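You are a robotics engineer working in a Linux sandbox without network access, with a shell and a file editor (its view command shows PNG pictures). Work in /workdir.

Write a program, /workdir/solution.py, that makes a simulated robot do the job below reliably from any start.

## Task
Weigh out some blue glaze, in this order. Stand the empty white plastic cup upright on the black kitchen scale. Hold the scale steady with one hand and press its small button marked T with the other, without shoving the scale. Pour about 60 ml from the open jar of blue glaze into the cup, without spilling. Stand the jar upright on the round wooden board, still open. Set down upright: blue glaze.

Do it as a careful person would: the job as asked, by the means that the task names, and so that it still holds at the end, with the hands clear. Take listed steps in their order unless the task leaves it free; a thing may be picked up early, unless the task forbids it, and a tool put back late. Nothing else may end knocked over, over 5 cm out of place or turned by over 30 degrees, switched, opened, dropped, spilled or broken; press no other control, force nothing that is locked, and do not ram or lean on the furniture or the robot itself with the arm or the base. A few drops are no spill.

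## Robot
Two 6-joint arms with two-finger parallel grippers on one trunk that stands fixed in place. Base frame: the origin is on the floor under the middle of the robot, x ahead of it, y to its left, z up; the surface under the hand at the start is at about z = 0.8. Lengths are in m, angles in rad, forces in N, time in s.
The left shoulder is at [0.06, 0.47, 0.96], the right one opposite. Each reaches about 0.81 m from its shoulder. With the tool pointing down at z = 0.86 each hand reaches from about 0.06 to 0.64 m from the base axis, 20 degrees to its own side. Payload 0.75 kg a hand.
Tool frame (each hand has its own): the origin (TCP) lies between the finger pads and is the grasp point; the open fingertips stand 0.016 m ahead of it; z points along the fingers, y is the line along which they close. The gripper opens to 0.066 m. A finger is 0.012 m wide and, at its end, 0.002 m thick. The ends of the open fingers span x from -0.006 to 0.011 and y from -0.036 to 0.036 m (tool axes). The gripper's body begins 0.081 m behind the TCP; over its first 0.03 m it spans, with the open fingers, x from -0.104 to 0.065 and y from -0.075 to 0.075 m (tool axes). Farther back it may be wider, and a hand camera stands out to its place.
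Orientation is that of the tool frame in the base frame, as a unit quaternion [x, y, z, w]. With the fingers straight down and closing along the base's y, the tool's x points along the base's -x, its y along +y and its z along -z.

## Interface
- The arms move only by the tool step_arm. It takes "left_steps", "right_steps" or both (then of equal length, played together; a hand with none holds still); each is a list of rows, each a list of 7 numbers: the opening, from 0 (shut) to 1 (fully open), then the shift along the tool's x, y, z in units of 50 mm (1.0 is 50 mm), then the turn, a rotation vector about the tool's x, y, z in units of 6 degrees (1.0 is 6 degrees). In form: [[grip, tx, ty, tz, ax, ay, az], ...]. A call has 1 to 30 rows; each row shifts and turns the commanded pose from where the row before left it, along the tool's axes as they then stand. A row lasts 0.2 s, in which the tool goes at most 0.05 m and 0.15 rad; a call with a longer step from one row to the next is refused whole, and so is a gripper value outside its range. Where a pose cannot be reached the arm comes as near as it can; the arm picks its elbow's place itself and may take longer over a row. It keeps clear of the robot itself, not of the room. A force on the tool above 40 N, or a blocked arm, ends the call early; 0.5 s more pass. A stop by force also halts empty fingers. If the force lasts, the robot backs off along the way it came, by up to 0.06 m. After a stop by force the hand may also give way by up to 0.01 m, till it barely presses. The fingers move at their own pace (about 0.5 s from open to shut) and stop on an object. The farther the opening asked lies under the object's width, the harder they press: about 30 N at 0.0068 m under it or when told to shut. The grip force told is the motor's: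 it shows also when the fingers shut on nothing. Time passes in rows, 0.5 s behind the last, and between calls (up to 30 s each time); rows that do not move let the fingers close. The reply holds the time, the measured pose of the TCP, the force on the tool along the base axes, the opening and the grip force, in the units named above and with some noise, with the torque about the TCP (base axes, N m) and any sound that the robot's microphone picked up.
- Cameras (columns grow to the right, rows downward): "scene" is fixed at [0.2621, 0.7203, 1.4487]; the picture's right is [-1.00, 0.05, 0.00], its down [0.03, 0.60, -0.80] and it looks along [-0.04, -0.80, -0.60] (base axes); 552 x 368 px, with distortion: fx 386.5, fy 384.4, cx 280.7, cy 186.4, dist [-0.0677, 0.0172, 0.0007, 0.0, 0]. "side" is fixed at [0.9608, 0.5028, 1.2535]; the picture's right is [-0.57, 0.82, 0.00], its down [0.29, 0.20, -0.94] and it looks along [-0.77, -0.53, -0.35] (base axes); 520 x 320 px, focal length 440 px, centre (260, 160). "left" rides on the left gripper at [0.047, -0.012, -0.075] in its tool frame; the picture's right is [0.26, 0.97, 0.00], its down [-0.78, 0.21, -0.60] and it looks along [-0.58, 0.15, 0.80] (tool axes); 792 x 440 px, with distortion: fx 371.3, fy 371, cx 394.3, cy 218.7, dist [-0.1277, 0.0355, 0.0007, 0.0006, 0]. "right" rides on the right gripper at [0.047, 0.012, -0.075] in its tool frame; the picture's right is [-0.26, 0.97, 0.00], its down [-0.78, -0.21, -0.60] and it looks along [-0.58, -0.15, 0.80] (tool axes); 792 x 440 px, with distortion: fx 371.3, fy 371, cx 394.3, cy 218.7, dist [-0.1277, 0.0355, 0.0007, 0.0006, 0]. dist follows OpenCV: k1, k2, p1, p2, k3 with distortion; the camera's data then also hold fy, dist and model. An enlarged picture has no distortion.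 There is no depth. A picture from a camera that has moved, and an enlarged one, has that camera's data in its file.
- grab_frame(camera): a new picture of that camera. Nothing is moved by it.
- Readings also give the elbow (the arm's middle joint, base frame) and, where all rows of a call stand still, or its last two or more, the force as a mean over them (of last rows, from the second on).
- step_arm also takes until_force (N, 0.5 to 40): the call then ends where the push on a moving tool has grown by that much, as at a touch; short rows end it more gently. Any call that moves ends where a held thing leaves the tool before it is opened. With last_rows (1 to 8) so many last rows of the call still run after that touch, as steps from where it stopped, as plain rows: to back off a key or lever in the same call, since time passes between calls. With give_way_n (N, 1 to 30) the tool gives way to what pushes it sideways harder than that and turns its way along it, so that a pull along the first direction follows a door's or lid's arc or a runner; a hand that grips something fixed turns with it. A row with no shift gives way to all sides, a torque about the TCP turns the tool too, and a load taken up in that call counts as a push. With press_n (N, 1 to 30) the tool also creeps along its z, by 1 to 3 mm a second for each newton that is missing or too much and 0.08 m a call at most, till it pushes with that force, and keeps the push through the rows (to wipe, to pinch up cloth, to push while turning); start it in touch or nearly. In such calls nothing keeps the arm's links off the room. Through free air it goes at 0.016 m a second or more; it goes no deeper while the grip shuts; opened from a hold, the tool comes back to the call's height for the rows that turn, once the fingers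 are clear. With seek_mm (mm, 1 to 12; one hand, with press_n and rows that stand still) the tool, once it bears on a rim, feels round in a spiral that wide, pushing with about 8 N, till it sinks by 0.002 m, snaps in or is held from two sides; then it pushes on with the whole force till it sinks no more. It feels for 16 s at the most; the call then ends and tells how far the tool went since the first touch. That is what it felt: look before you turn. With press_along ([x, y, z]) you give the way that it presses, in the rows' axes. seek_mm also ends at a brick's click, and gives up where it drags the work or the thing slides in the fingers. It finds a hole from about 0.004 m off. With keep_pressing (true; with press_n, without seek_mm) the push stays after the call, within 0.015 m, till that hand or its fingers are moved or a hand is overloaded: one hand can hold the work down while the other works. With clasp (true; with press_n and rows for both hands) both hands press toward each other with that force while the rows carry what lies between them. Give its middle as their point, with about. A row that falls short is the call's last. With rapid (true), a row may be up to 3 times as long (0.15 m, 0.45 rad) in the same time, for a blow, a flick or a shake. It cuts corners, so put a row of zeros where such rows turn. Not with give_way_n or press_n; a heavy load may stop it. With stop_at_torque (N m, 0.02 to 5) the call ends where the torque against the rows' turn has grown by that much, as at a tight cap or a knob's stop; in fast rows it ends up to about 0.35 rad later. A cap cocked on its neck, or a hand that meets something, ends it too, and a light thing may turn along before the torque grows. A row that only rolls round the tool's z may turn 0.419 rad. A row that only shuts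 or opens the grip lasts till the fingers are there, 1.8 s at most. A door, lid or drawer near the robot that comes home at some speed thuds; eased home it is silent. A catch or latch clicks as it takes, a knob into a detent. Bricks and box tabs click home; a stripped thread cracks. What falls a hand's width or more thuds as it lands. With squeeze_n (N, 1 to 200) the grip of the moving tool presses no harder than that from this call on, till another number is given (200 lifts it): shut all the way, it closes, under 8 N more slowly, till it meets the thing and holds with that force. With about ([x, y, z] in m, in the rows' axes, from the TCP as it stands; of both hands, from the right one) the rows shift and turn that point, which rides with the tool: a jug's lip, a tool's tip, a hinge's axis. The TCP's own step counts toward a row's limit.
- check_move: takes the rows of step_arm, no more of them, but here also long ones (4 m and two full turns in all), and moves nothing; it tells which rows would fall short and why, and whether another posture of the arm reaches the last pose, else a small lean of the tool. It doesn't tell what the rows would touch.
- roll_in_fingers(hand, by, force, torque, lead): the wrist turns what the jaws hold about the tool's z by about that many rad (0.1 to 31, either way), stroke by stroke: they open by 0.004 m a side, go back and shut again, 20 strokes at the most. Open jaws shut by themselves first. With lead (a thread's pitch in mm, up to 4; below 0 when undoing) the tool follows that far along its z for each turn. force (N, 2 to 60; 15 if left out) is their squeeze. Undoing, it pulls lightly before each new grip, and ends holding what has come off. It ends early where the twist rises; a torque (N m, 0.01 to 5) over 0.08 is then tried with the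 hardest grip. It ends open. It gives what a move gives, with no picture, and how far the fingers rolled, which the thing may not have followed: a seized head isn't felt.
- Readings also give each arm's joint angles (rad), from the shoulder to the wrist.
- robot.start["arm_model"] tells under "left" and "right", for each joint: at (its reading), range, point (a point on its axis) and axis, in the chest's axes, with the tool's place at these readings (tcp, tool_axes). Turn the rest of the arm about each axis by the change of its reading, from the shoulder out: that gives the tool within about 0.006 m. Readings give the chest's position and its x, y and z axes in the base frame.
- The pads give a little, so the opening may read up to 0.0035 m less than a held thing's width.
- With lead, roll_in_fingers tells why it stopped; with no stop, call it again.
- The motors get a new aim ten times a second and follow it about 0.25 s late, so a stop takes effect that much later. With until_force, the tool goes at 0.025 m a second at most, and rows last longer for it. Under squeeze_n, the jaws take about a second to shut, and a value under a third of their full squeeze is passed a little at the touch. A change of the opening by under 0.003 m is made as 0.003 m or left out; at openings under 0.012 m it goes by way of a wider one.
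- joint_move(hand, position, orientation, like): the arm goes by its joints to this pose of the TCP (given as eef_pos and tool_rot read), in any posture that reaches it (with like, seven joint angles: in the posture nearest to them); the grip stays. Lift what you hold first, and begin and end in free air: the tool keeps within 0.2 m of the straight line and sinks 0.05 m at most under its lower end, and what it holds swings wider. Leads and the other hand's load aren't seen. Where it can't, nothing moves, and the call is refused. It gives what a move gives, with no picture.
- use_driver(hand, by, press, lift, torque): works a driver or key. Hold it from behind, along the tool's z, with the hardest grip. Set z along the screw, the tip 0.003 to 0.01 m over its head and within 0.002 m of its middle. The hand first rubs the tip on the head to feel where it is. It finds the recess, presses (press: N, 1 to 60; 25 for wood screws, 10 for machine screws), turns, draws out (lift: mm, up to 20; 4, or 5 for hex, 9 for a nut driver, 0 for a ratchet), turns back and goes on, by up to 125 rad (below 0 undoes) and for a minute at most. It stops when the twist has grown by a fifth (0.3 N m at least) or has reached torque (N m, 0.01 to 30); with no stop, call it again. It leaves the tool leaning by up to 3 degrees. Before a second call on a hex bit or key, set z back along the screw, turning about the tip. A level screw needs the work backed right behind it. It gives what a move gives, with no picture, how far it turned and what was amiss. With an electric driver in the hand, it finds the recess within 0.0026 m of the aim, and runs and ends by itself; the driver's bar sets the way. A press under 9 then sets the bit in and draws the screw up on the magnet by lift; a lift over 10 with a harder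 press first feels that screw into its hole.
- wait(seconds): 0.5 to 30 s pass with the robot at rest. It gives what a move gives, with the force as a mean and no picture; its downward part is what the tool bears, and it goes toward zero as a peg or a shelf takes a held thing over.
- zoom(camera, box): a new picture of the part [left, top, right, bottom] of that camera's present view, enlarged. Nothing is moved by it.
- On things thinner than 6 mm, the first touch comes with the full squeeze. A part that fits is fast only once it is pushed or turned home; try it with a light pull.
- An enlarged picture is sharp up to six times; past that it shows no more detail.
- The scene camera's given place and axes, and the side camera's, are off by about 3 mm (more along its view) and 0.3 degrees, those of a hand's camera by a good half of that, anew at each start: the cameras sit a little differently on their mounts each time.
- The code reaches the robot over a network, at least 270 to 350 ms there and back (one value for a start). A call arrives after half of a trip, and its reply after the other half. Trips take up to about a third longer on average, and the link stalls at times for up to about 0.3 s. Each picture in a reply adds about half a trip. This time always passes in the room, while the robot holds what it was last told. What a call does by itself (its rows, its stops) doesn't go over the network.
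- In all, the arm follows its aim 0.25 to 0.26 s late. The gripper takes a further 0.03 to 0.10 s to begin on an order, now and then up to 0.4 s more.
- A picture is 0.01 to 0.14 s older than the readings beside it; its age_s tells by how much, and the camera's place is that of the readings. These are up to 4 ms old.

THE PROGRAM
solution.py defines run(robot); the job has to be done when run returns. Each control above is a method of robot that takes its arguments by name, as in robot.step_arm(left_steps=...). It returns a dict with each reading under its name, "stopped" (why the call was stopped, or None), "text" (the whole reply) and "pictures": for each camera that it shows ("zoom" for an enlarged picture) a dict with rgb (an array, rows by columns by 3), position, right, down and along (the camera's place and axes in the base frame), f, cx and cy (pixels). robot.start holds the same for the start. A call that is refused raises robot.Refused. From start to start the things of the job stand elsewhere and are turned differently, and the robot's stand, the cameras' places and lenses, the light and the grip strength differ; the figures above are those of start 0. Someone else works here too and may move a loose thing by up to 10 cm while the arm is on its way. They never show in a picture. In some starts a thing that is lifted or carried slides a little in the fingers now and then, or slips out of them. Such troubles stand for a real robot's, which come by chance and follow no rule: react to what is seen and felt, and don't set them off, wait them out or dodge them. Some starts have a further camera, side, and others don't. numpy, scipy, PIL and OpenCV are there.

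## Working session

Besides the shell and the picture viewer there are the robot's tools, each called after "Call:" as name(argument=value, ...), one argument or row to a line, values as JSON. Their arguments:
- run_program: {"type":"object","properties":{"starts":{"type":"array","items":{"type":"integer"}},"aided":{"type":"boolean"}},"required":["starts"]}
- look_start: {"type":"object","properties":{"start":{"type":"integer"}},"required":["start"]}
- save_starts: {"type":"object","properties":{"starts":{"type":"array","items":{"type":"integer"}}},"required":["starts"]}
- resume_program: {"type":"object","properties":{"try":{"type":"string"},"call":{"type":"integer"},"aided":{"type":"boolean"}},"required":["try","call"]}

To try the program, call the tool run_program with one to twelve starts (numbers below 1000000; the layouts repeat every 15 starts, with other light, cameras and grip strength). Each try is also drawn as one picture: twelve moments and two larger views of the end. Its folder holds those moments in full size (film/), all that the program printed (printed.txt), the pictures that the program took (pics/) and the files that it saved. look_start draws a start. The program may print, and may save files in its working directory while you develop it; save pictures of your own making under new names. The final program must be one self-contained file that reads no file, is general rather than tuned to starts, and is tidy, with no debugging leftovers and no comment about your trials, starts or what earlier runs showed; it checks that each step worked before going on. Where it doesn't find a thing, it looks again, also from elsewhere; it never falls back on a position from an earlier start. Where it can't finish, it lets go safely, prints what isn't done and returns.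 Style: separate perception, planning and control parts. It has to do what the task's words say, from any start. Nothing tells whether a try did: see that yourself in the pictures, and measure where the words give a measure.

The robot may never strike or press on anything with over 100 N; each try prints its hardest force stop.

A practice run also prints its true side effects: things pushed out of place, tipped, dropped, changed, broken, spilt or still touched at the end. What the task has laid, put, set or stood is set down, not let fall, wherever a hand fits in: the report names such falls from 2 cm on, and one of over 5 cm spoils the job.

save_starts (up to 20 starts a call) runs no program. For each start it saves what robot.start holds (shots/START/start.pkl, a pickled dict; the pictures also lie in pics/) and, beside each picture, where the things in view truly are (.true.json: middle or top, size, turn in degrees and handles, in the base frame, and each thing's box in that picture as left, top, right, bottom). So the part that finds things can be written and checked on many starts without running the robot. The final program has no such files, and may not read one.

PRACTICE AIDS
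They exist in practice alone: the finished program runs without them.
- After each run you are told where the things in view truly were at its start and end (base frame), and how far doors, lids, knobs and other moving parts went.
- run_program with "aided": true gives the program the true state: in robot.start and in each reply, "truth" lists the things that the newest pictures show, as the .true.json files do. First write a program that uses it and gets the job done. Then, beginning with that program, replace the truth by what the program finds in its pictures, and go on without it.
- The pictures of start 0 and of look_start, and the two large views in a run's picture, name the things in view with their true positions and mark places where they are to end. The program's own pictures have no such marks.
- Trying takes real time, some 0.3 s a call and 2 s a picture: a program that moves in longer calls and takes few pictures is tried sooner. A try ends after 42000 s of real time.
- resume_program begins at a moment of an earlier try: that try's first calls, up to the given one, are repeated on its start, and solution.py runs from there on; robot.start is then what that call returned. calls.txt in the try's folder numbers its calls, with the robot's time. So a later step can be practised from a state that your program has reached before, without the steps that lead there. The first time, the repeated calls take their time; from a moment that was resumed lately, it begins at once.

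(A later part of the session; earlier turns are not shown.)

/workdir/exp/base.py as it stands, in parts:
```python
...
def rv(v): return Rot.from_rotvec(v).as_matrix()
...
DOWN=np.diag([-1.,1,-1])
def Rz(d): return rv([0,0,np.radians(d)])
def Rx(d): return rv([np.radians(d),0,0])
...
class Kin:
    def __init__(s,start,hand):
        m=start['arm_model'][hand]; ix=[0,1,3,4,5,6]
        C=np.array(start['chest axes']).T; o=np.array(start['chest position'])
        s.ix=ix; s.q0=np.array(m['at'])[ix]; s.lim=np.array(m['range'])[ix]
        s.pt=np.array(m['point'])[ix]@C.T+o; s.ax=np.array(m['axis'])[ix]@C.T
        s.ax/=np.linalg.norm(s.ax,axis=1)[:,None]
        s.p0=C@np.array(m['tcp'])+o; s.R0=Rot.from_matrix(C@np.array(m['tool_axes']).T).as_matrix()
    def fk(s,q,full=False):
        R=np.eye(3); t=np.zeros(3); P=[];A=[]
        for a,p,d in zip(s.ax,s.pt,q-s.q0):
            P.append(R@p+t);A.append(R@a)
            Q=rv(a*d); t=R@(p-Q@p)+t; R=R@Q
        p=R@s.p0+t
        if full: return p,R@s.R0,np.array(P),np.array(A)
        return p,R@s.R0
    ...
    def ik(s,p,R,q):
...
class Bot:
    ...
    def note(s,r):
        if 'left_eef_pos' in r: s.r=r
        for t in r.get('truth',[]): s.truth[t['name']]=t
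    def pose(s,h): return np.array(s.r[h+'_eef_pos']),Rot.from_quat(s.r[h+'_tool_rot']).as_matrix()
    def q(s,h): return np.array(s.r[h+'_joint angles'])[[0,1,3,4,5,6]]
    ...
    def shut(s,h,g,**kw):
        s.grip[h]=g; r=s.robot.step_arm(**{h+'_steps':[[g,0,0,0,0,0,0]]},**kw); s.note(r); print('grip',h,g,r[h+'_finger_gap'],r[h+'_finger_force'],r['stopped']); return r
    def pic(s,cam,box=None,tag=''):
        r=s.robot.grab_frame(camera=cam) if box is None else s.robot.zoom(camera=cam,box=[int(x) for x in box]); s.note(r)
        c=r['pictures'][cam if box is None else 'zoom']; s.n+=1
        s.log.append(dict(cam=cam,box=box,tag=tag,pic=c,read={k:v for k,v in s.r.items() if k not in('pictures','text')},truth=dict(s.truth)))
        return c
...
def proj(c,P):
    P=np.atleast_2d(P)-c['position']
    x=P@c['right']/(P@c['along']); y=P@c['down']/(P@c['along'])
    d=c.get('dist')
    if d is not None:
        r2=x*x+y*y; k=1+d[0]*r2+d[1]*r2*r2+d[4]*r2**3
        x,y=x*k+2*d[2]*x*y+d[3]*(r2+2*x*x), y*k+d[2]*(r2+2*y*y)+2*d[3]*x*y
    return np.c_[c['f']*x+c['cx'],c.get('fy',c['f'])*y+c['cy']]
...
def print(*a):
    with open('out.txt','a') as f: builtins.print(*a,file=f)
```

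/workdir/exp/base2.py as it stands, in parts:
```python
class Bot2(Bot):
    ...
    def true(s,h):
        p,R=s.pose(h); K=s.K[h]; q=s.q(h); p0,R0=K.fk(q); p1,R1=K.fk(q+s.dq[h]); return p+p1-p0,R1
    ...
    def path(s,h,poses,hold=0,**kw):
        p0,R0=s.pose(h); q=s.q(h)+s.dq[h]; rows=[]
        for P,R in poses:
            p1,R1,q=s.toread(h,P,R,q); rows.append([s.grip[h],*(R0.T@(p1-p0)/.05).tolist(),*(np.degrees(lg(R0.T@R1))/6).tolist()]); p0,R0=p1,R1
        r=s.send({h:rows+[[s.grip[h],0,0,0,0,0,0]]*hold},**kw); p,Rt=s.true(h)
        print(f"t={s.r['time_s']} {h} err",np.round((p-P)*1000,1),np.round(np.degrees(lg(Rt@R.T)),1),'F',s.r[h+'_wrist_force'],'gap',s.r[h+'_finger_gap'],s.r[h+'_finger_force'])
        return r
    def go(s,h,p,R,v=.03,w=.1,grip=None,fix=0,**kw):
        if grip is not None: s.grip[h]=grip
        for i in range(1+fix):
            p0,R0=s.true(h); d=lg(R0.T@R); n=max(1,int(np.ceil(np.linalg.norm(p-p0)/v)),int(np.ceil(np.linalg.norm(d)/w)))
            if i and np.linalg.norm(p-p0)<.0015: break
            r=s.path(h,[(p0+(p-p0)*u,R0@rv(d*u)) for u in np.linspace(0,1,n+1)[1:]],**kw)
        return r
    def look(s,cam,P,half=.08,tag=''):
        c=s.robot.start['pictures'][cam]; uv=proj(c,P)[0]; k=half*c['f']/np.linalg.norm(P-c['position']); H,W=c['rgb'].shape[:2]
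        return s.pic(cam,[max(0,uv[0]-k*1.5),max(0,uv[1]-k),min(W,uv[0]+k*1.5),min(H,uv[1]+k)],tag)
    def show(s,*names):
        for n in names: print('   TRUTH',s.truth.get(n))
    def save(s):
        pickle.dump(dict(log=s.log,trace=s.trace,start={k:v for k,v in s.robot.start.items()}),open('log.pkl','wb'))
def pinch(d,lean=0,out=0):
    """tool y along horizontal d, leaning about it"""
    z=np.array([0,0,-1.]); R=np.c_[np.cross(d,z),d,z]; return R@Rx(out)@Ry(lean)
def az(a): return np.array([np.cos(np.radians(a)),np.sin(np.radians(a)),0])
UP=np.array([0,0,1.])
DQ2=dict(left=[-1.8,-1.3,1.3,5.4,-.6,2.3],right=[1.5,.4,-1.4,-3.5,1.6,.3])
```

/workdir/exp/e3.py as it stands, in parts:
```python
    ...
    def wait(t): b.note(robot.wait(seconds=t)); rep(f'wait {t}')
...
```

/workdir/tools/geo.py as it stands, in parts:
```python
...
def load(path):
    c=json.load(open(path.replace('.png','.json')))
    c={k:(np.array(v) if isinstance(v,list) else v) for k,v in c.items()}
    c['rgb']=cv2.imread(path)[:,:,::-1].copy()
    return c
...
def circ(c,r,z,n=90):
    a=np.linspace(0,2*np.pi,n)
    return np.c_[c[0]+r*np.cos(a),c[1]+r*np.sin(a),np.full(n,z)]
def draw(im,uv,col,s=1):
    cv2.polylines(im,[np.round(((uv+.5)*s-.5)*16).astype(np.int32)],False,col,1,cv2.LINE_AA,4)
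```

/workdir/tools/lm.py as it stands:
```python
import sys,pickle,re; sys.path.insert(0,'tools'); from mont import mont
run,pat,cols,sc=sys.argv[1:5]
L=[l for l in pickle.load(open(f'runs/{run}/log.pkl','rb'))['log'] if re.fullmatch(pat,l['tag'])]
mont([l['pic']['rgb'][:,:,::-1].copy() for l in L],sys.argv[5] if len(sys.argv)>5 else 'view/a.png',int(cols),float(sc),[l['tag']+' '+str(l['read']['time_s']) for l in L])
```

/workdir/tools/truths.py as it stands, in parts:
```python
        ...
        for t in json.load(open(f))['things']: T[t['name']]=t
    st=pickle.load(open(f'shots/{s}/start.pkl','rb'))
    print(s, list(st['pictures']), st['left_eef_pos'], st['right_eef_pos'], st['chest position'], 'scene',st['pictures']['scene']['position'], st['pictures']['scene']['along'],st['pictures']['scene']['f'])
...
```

View /workdir/view/a.png

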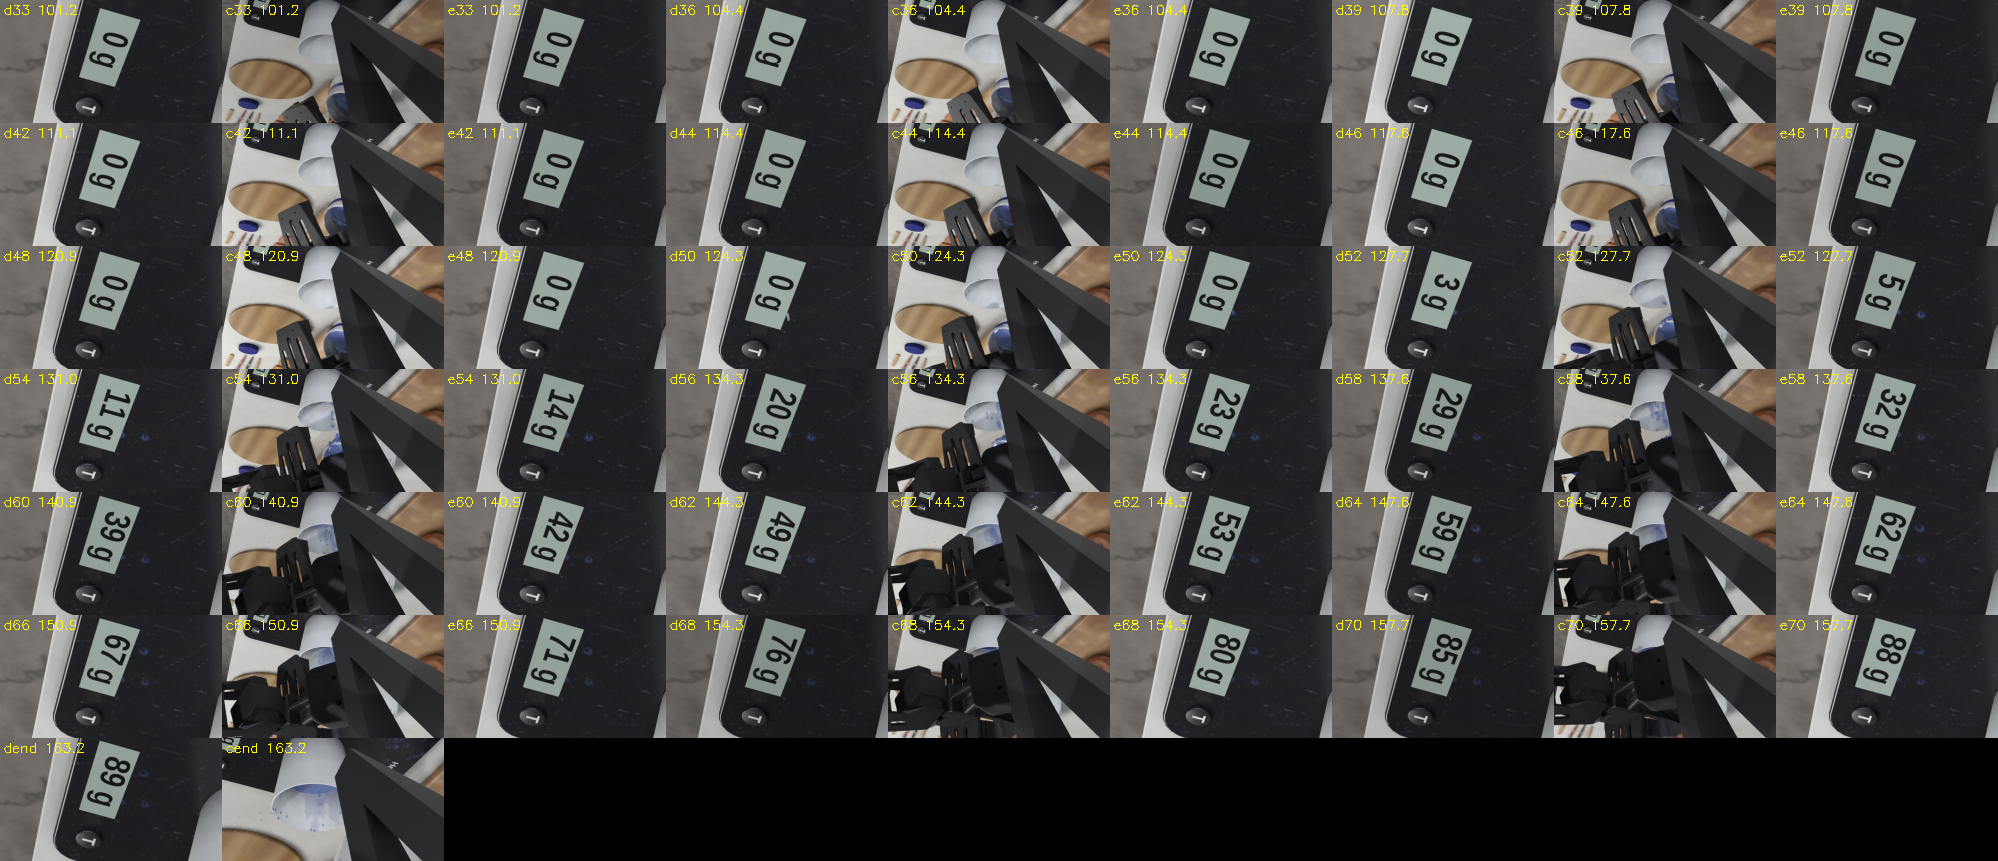

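```bash
cd /workdir; python3 tools/lm.py 011_start2 'r(33|46|50|52|54|60|70)|cend|dend|e52|c52|d50' 3 .8
```

```text
(no output)
```

View /workdir/view/a.png

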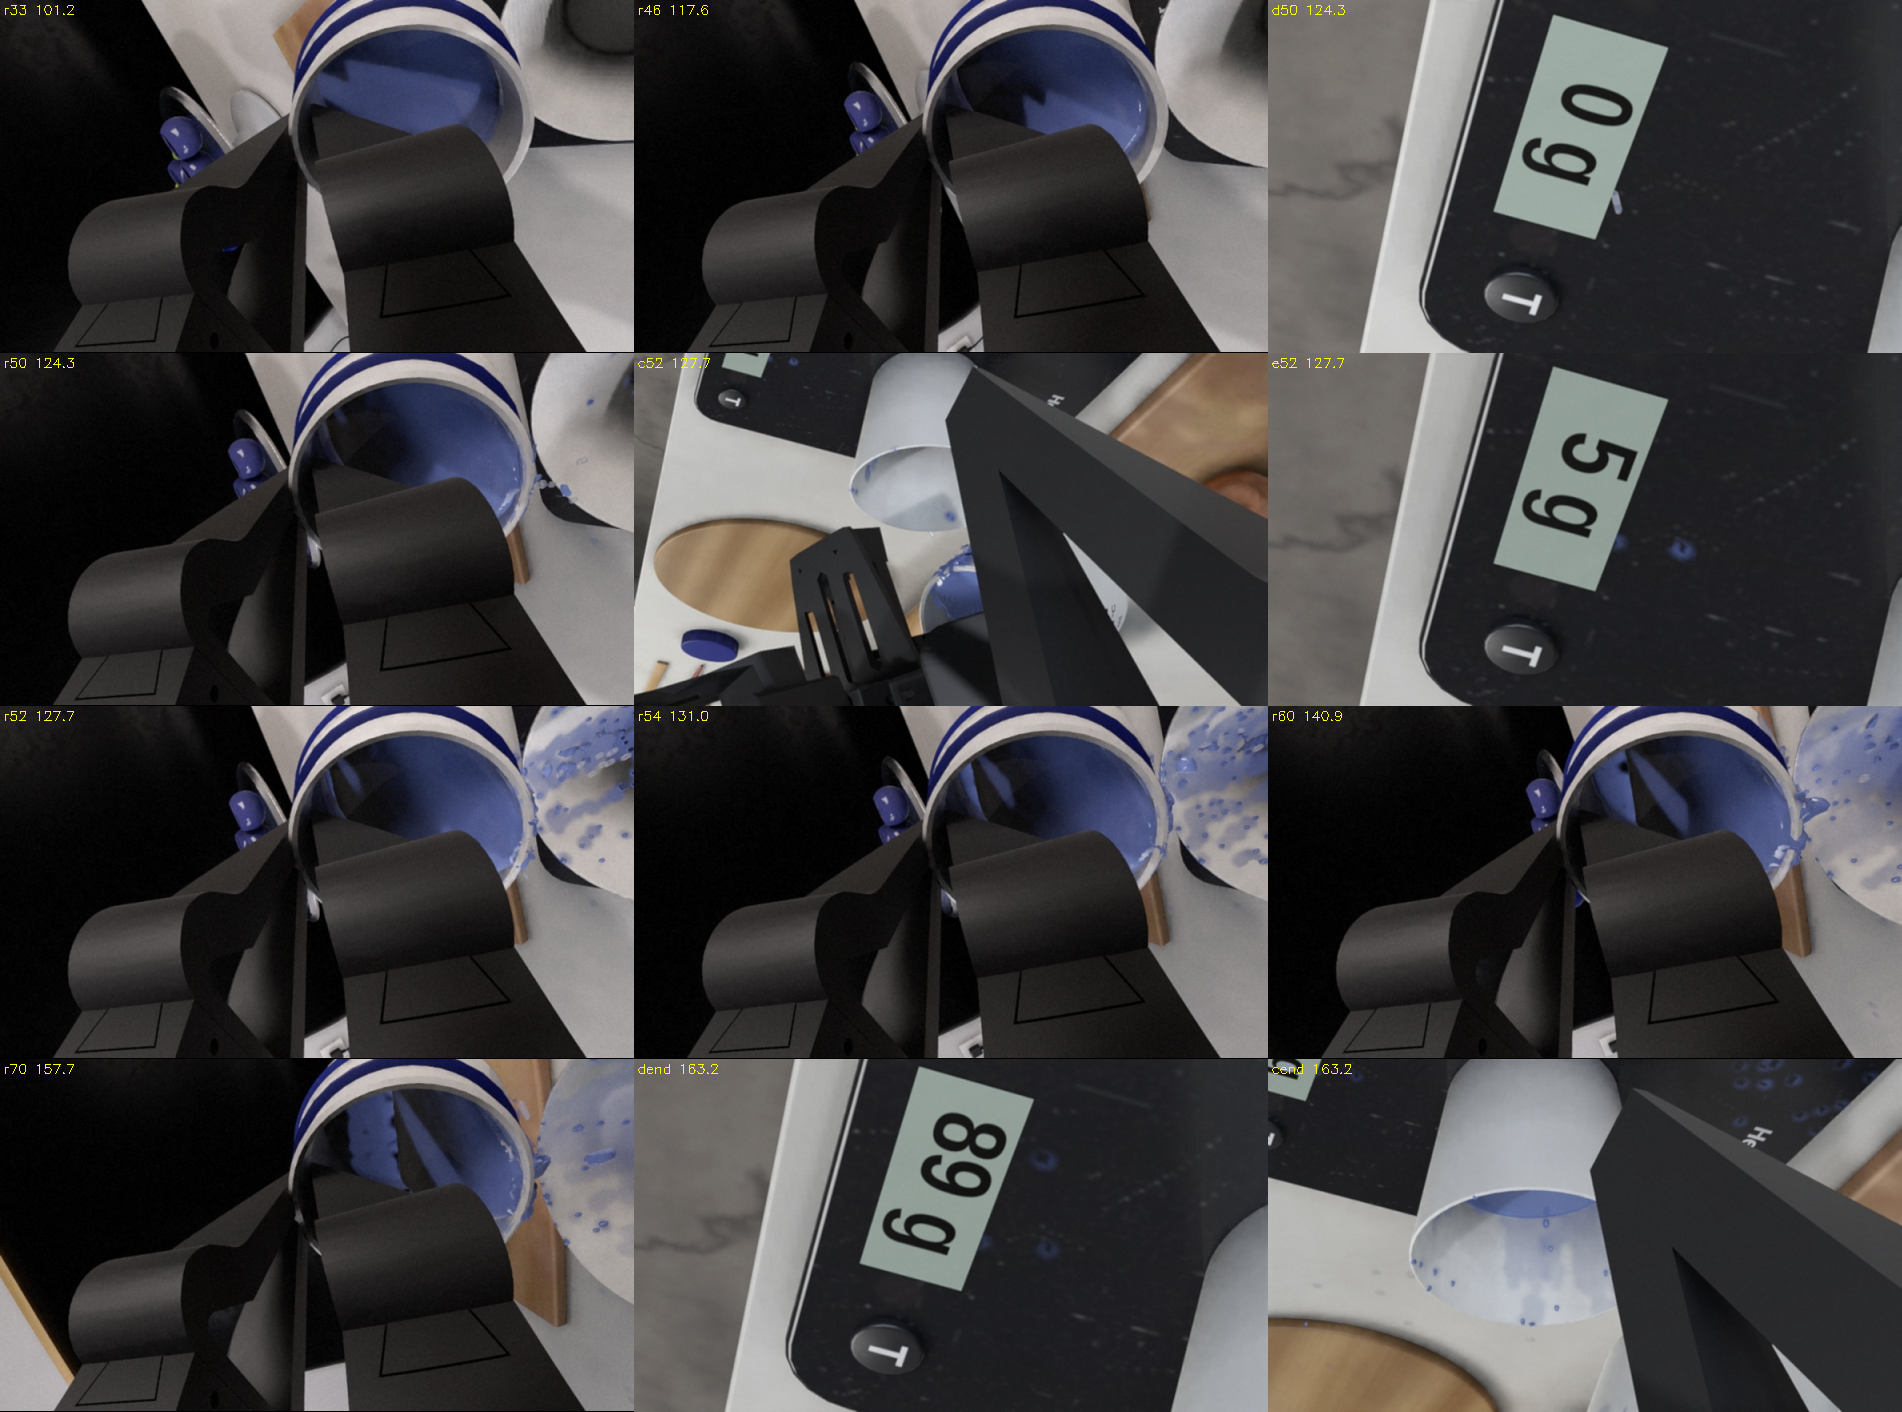

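View /workdir/runs/011_start2/film.png

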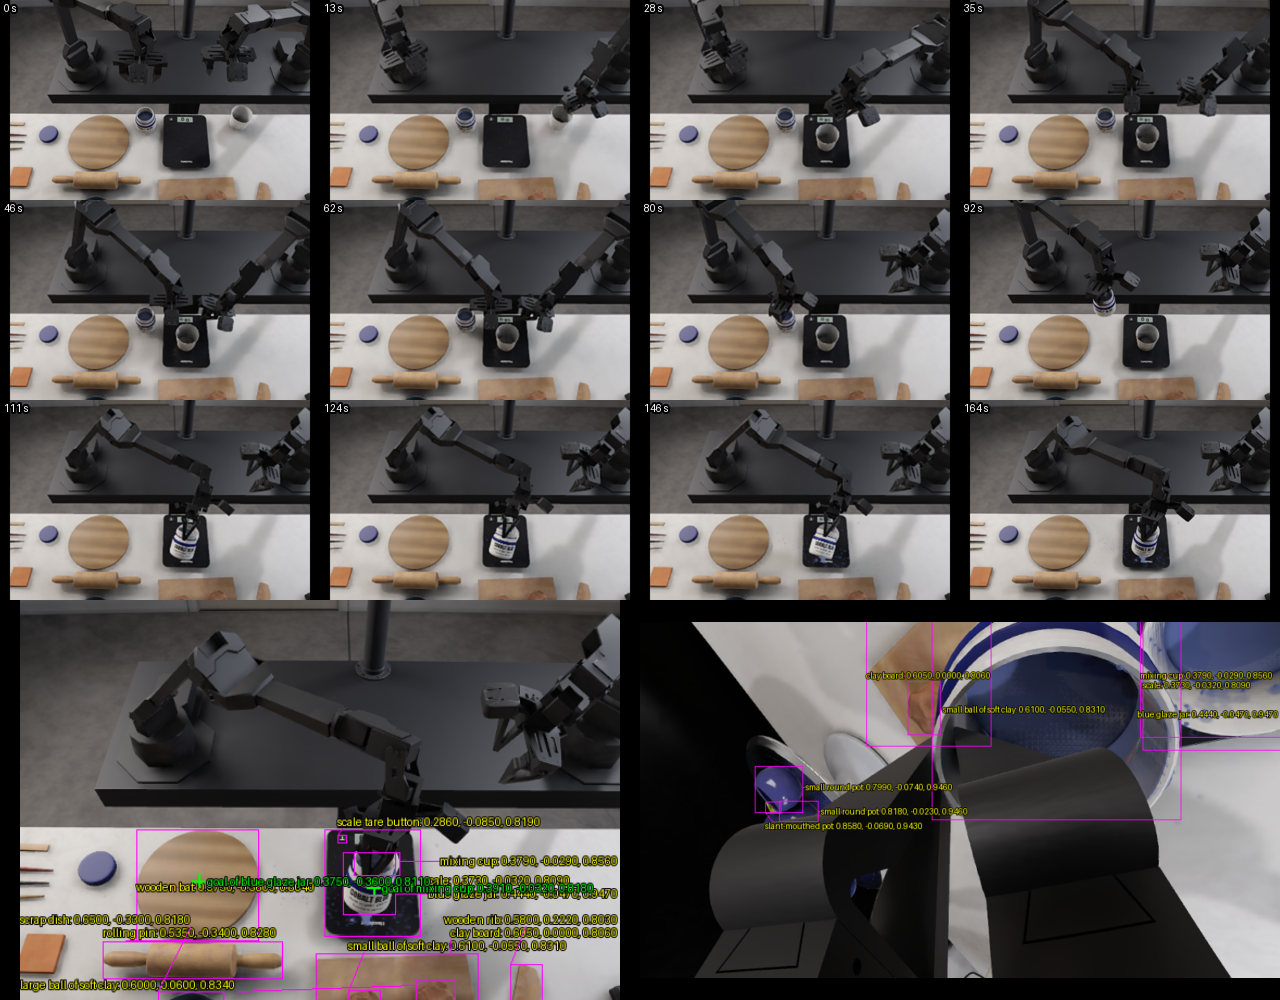

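```bash
cd /workdir; cat > /tmp/lv.py <<'E'
exec(open('exp/base.py').read().split('import builtins')[0])
import sys; sys.path.insert(0,'tools'); from geo import circ,draw
D=pickle.load(open('runs/011_start2/log.pkl','rb')); l=[l for l in D['log'] if l['tag']=='cend'][0]
K=Kin(D['start'],'left'); q=np.array(l['read']['left_joint angles'])[K.ix]; dq=np.radians([-1.8,-1.3,1.3,5.4,-.6,2.3])
p0,R0=K.fk(q); p1,R1=K.fk(q+dq); c=dict(l['pic'])
for k in('right','down','along'): c[k]=R1@R0.T@c[k]
c['position']=p1+R1@R0.T@(c['position']-p0)
cup=np.array(l['truth']['mixing cup']['centre']); print(cup,c['position'],c['f'])
im=cv2.resize(c['rgb'][:,:,::-1],None,fx=2,fy=2,interpolation=cv2.INTER_CUBIC)
uv=proj(c,circ(cup,.0395,.893)); off=np.array([0,0])
print(uv.min(0),uv.max(0))
off=np.array([177,162])-uv.min(0); print(off)
draw(im,uv+off,(0,0,255),2)
for h,col in((.02,(0,255,0)),(.03,(0,255,255))): draw(im,proj(c,circ(cup,.030+.113*h,.818+h))+off,col,2)
cv2.imwrite('view/a.png',im)
E
python3 /tmp/lv.py
```

```text
[ 0.379 -0.029  0.856] [0.2629 0.242  1.0965] 1304.9
[186.2777 167.7788] [492.0229 337.3884]
[-9.2777 -5.7788]
```

View /workdir/view/a.png

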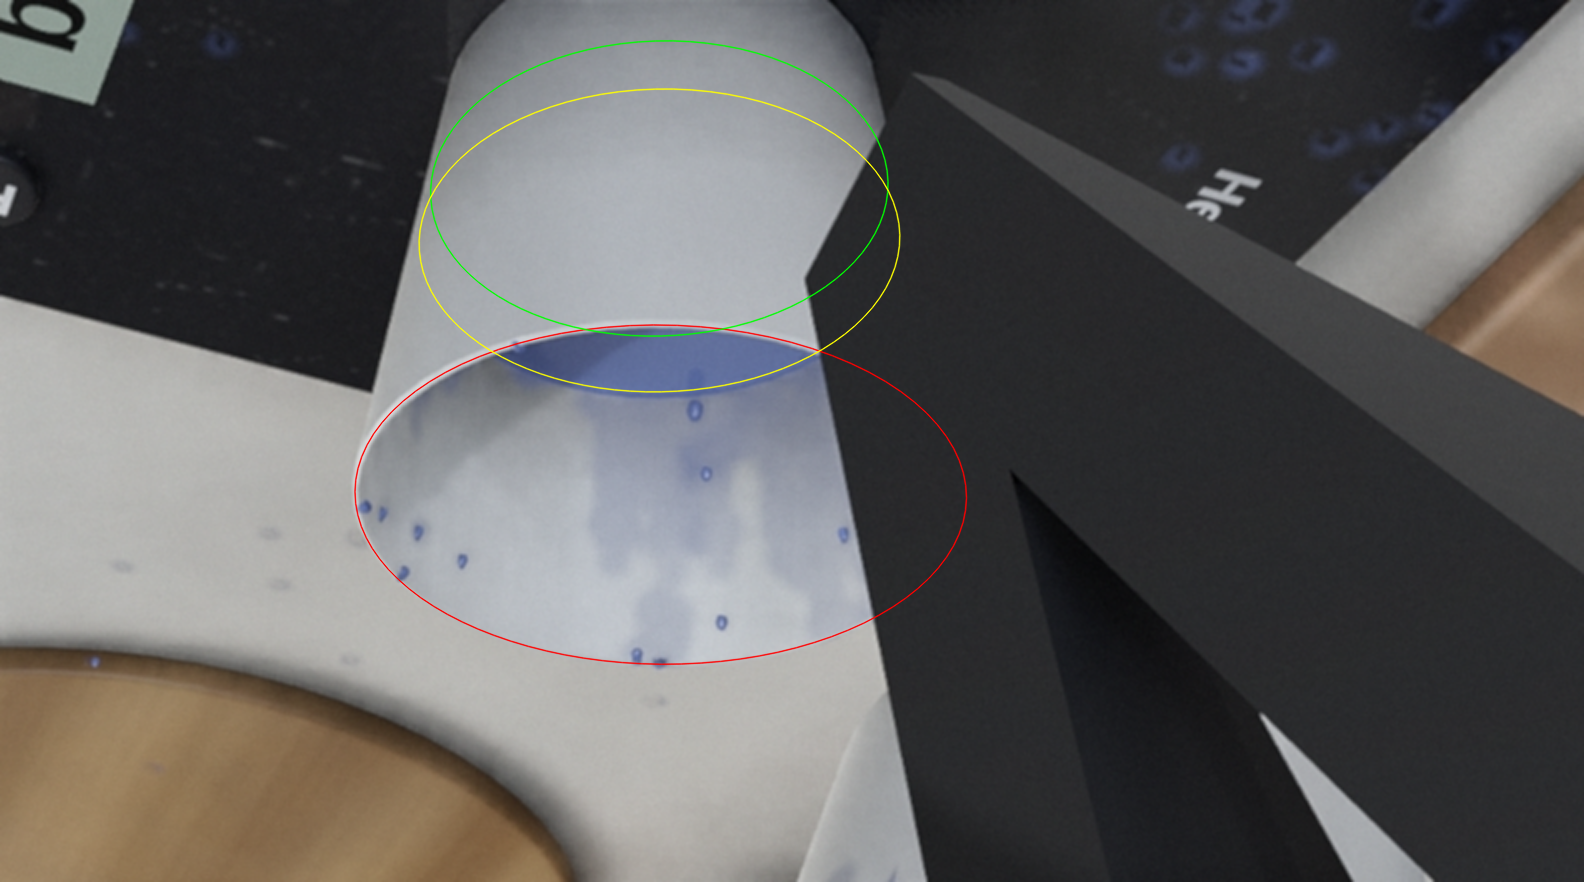

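```bash
cd /workdir; cat > exp/e7.py <<'E'
def run(robot):
    b=Bot2(robot,DQ2); T=b.truth
    def C(n): b.pic('scene'); return np.array(T[n].get('centre',T[n].get('top')))
    def disp(): return np.array(T['scale']['centre'])+Rz(T['scale']['yaw'])@np.array([0,-.087,.009])
    def park():
        R=Rx(-35)@Rz(-90)@DOWN; look=np.array([-.45,.12,.88]); cam=disp()+np.array([.03,.25,.29]); v=disp()+[.06,0,.02]-cam; v/=np.linalg.norm(v)
        R=Rot.align_vectors([v],[R@look])[0].as_matrix()@R
        b.go('left',cam-R@np.array([.047,-.012,-.075]),R,grip=1.)
    def zoom(P,k,tag):
        p,R=b.true('left'); p0,R0=b.pose('left'); c=dict(robot.start['pictures']['left'])
        for key,v in(('right',[.26,.97,0]),('down',[-.78,.21,-.6]),('along',[-.58,.15,.8])): c[key]=R@v
        c['position']=p+R@[.047,-.012,-.075]
        uv=proj(c,P)[0]; b.pic('left',np.clip([uv[0]-k*1.8,uv[1]-k,uv[0]+k*1.8,uv[1]+k],0,[792,440,792,440]),tag)
    park()
    h='right'; d=az(160); jar=C('blue glaze jar'); R=rv(np.cross(UP,d)*np.radians(12))@pinch(d,0)
    g=np.array([*jar[:2],.883])-d*.0305-R[:,0]*.005
    b.go(h,g+UP*.06,R,fix=1,grip=.4); b.go(h,g+UP*.03,R,fix=1); b.go(h,g,R,v=.01,fix=2)
    b.shut(h,0,squeeze_n=5); b.shut(h,0,squeeze_n=200)
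    def weigh(tag):
        g2=g+C('scale pan')-[*jar[:2],.8]-[.02,0,0]
        b.go(h,g2+UP*.04,R,v=.012,fix=1); b.go(h,g2,R,v=.005,fix=2); b.shut(h,.2); b.shut(h,.3); b.robot.wait(seconds=2); zoom(disp(),36,tag)
        b.shut(h,0,squeeze_n=5); b.shut(h,0,squeeze_n=200); b.go(h,g2+UP*.05,R,v=.01,fix=1); b.go(h,g+UP*.125,R,v=.012)
    b.go(h,g+UP*.06,R,v=.01,fix=1); weigh('w0')
    def cupmove(src,dst):
        dd=az(120); RR=rv(np.cross(UP,dd)*np.radians(6))@pinch(dd); o=UP*.074+dd*.0385-RR[:,0]*.003
        b.go('left',src+o+UP*.06,RR,fix=1,grip=.5); b.go('left',src+o+UP*.03,RR,fix=1); b.go('left',src+o,RR,v=.01,fix=2); b.shut('left',0,squeeze_n=12)
        b.go('left',src+o+UP*.06,RR,v=.01,fix=1); b.go('left',dst+o+UP*.04,RR,v=.015,fix=1); b.go('left',dst+o,RR,v=.005,fix=2); b.shut('left',.4); b.go('left',dst+o-RR[:,2]*.08,RR,v=.015,fix=1); park()
    c0=C('mixing cup'); c0[2]=.8; cupmove(c0,C('scale pan')); zoom(disp(),36,'w1')
    cup=C('mixing cup'); lip0=np.array([*jar[:2],.883])+d*.0305; ax=np.cross(UP,d)
    def at(th,lip): Q=rv(ax*np.radians(th)); return lip+Q@(g-lip0),Q@R
    def lipat(th): return np.array([*cup[:2],.893+np.interp(th,[0,30,45,60,80],[.105,.075,.052,.038,.03])])-d*.008
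    b.go(h,*at(0,lipat(0)-d*0+np.array([-.03,-.03,0])),v=.015)
    b.path(h,[at(t,lipat(t)+np.array([-.03,-.03,0])*(1-t/44)) for t in np.linspace(0,44,23)[1:]]); zoom(cup,90,'c44')
    for seq in STYLE:
        b.path(h,[at(t,lipat(t)) for t in seq]); th=int(seq[-1])
        zoom(cup+UP*.04,70,'c%d'%th); zoom(disp(),36,'d%d'%th)
    b.path(h,[at(t,lipat(t)+UP*.025) for t in np.linspace(th,40,10)[1:]]); b.path(h,[at(t,lipat(t)+UP*.025+np.array([-.03,-.03,0])*(1-t/40)) for t in np.linspace(40,0,16)[1:]])
    b.go(h,g+UP*.125,R,v=.012); zoom(disp(),36,'w2'); zoom(cup,90,'cend'); b.look('scene',cup,.13,'cscene'); b.show('mixing cup')
    c1=C('mixing cup'); c1[2]=.818; cupmove(c1,c0); zoom(disp(),36,'w3'); zoom(cup-UP*.03,90,'cpan'); weigh('w4')
    b.save()
E
(cat exp/base.py exp/base2.py; echo "STYLE=[(t-1,t) for t in range(46,65,2)]"; cat exp/e7.py) > solution.py
```

```text
(no output)
```

Call:
run_program(
  starts=[2],
  aided=true,
)

```text
start 2: the program ran to its end; ended at 188 s after 117 calls; force stops 0; side effects: glaze blue is still touched; picture: runs/012_start2/film.png
truly, at the start (base frame, m): mixing cup middle [0.297, 0.18, 0.838], turned -114.0 degrees; scale pan top [0.391, -0.032, 0.818], turned -91.0 degrees; scale middle [0.373, -0.032, 0.809], turned -91.0 degrees; scale tare button middle [0.286, -0.085, 0.819], slid to -0.0 (shut 0.0, open 0.002); blue glaze jar middle [0.304, -0.183, 0.841], turned 85.0 degrees; wooden bat middle [0.375, -0.36, 0.804], turned -90.0 degrees; rolling pin middle [0.535, -0.34, 0.828], turned -90.0 degrees; large ball of soft clay middle [0.6, 0.06, 0.834]; small ball of soft clay middle [0.61, -0.055, 0.831]; clay board middle [0.605, 0.0, 0.806], turned -88.0 degrees; wooden rib middle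 [0.58, 0.222, 0.803], turned -20.0 degrees; cut-out clay disc middle [0.63, -0.33, 0.809], turned -90.0 degrees
truly, at the end (base frame, m): mixing cup middle [0.297, 0.182, 0.838], turned -113.0 degrees; scale pan top [0.391, -0.032, 0.818], turned -91.0 degrees; scale middle [0.373, -0.032, 0.809], turned -91.0 degrees; scale tare button middle [0.286, -0.085, 0.819], slid to -0.0 (shut 0.0, open 0.002); blue glaze jar middle [0.307, -0.181, 0.976], turned 85.0 degrees; wooden bat middle [0.375, -0.36, 0.804], turned -90.0 degrees; rolling pin middle [0.535, -0.34, 0.828], turned -90.0 degrees; small ball of soft clay middle [0.61, -0.055, 0.831]; wooden rib middle [0.58, 0.222, 0.803], turned -20.0 degrees; large ball of soft clay middle [0.6, 0.06, 0.834]; cut-out clay disc middle [0.63, -0.33, 0.809], turned -90.0 degrees; clay board middle [0.605, 0.0, 0.806], turned -88.0 degrees; cut-out clay disc middle [0.65, -0.31, 0.809], turned -90.0 degrees; scrap dish middle [0.65, -0.33, 0.818], turned -90.0 degrees; cut-out clay disc middle [0.65, -0.35, 0.809], turned -90.0 degrees; cordless drill middle [0.608, 0.399, 0.893], turned 10.0 degrees
truly, parts that move: scale tare button slides from 0 (shut) to 2 (open) mm: -0 at the start, -0 to -0 on the way, -0 at the end
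```

```bash
cd /workdir; python3 tools/lm.py 012_start2 '[wcd].*' 6 .42; grep -E "TEXT|STOP|miss" runs/012_start2/out.txt
```

```text
(no output)
```

View /workdir/view/a.png

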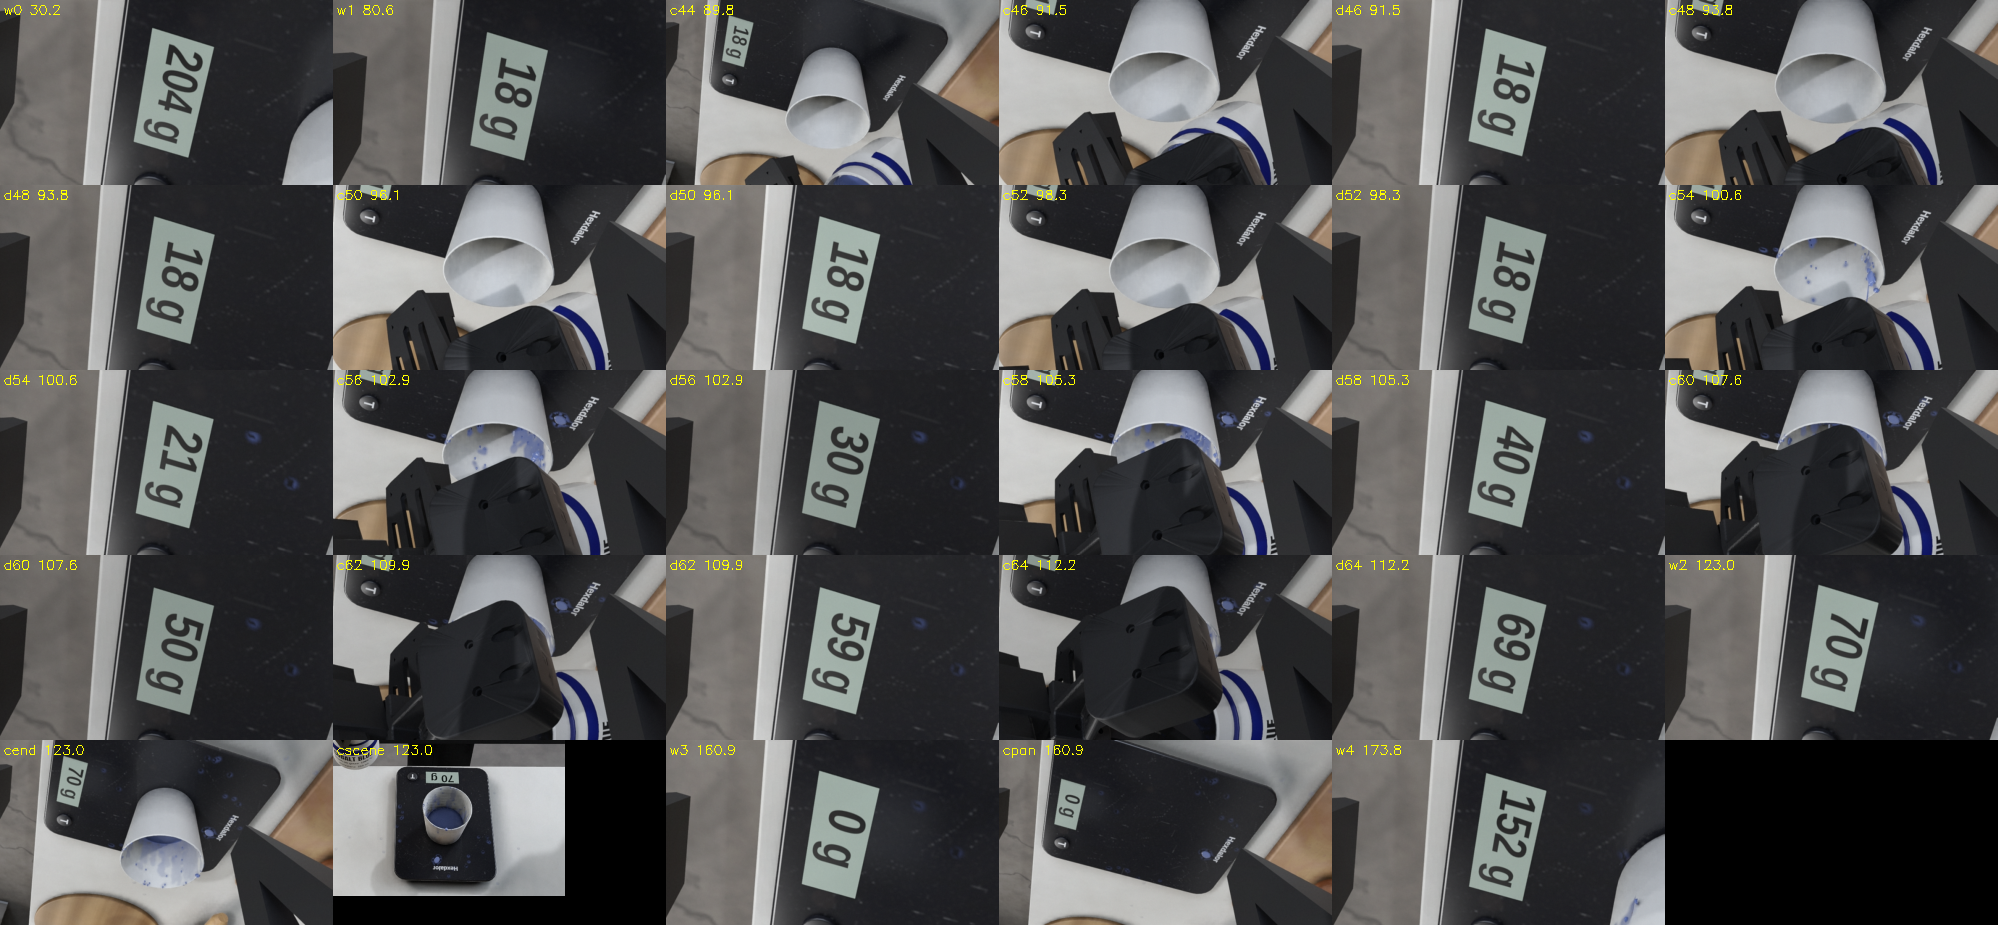

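```bash
cd /workdir; df -h . | tail -1; du -sh runs; ls runs/012_start2 runs/012_start2/pics | head -30; cat > /tmp/lag.py <<'E'
exec(open('exp/base.py').read().split('import builtins')[0])
import matplotlib; matplotlib.use('Agg'); import matplotlib.pyplot as plt
fig,ax=plt.subplots(2,6,figsize=(20,8))
for run in ['011_start2','012_start2']:
  D=pickle.load(open(f'runs/{run}/log.pkl','rb'))
  for hi,h in enumerate(('left','right')):
    K=Kin(D['start'],h); prev=None; E=[];M=[]
    for t in D['trace']:
        if h not in t['hands']: continue
        q=np.array(t['read'][h+'_joint angles'])[K.ix]; p,R=t['cmd'][h]
        pm=np.array(t['read'][h+'_eef_pos']); p0,R0=K.fk(q)
        qc,e=K.ik(p+p0-pm,R,q)
        if prev is not None: E.append(qc-q); M.append(q-prev)
        prev=q
    E=np.degrees(E);M=np.degrees(M)
    for j in range(6): ax[hi,j].scatter(np.arcsinh(M[:,j]*3),E[:,j],s=9); ax[hi,j].set_title(f'{h} j{j}'); ax[hi,j].grid(True)
plt.tight_layout(); plt.savefig('view/a.png',dpi=80)
for s in range(0,20,2):
    st=pickle.load(open(f'shots/{s}/start.pkl','rb')); h='left'; c=st['pictures'][h]; R=Rot.from_quat(st[h+'_tool_rot']).as_matrix()
    print(s,R.T@(c['position']-st[h+'_eef_pos']),R.T@c['along'],c['f'],c['cx'],c['cy'],c['rgb'].shape,c.get('dist'),st['pictures']['scene']['rgb'].shape)
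print(c.keys()); print(D['start']['arm_model']['right'])
E
python3 /tmp/lag.py
```

```text
/dev/vda        252G  2.1G   80G   3% /
573M	runs
runs/012_start2:
calls.txt
film
film.png
log.pkl
out.txt
pics
printed.txt
solution.py

runs/012_start2/pics:
000_left.json
000_left.png
000_right.json
000_right.png
000_scene.json
000_scene.png
000_side.json
000_side.png
002_scene.json
002_scene.png
013_scene.json
013_scene.png
023_zoom.json
023_zoom.png
031_scene.json
031_scene.png
032_scene.json
032_scene.png
055_zoom.jsonTraceback (most recent call last):
  File "/tmp/lag.py", line 2, in <module>
    import matplotlib; matplotlib.use('Agg'); import matplotlib.pyplot as plt
    ^^^^^^^^^^^^^^^^^
ModuleNotFoundError: No module named 'matplotlib'
```

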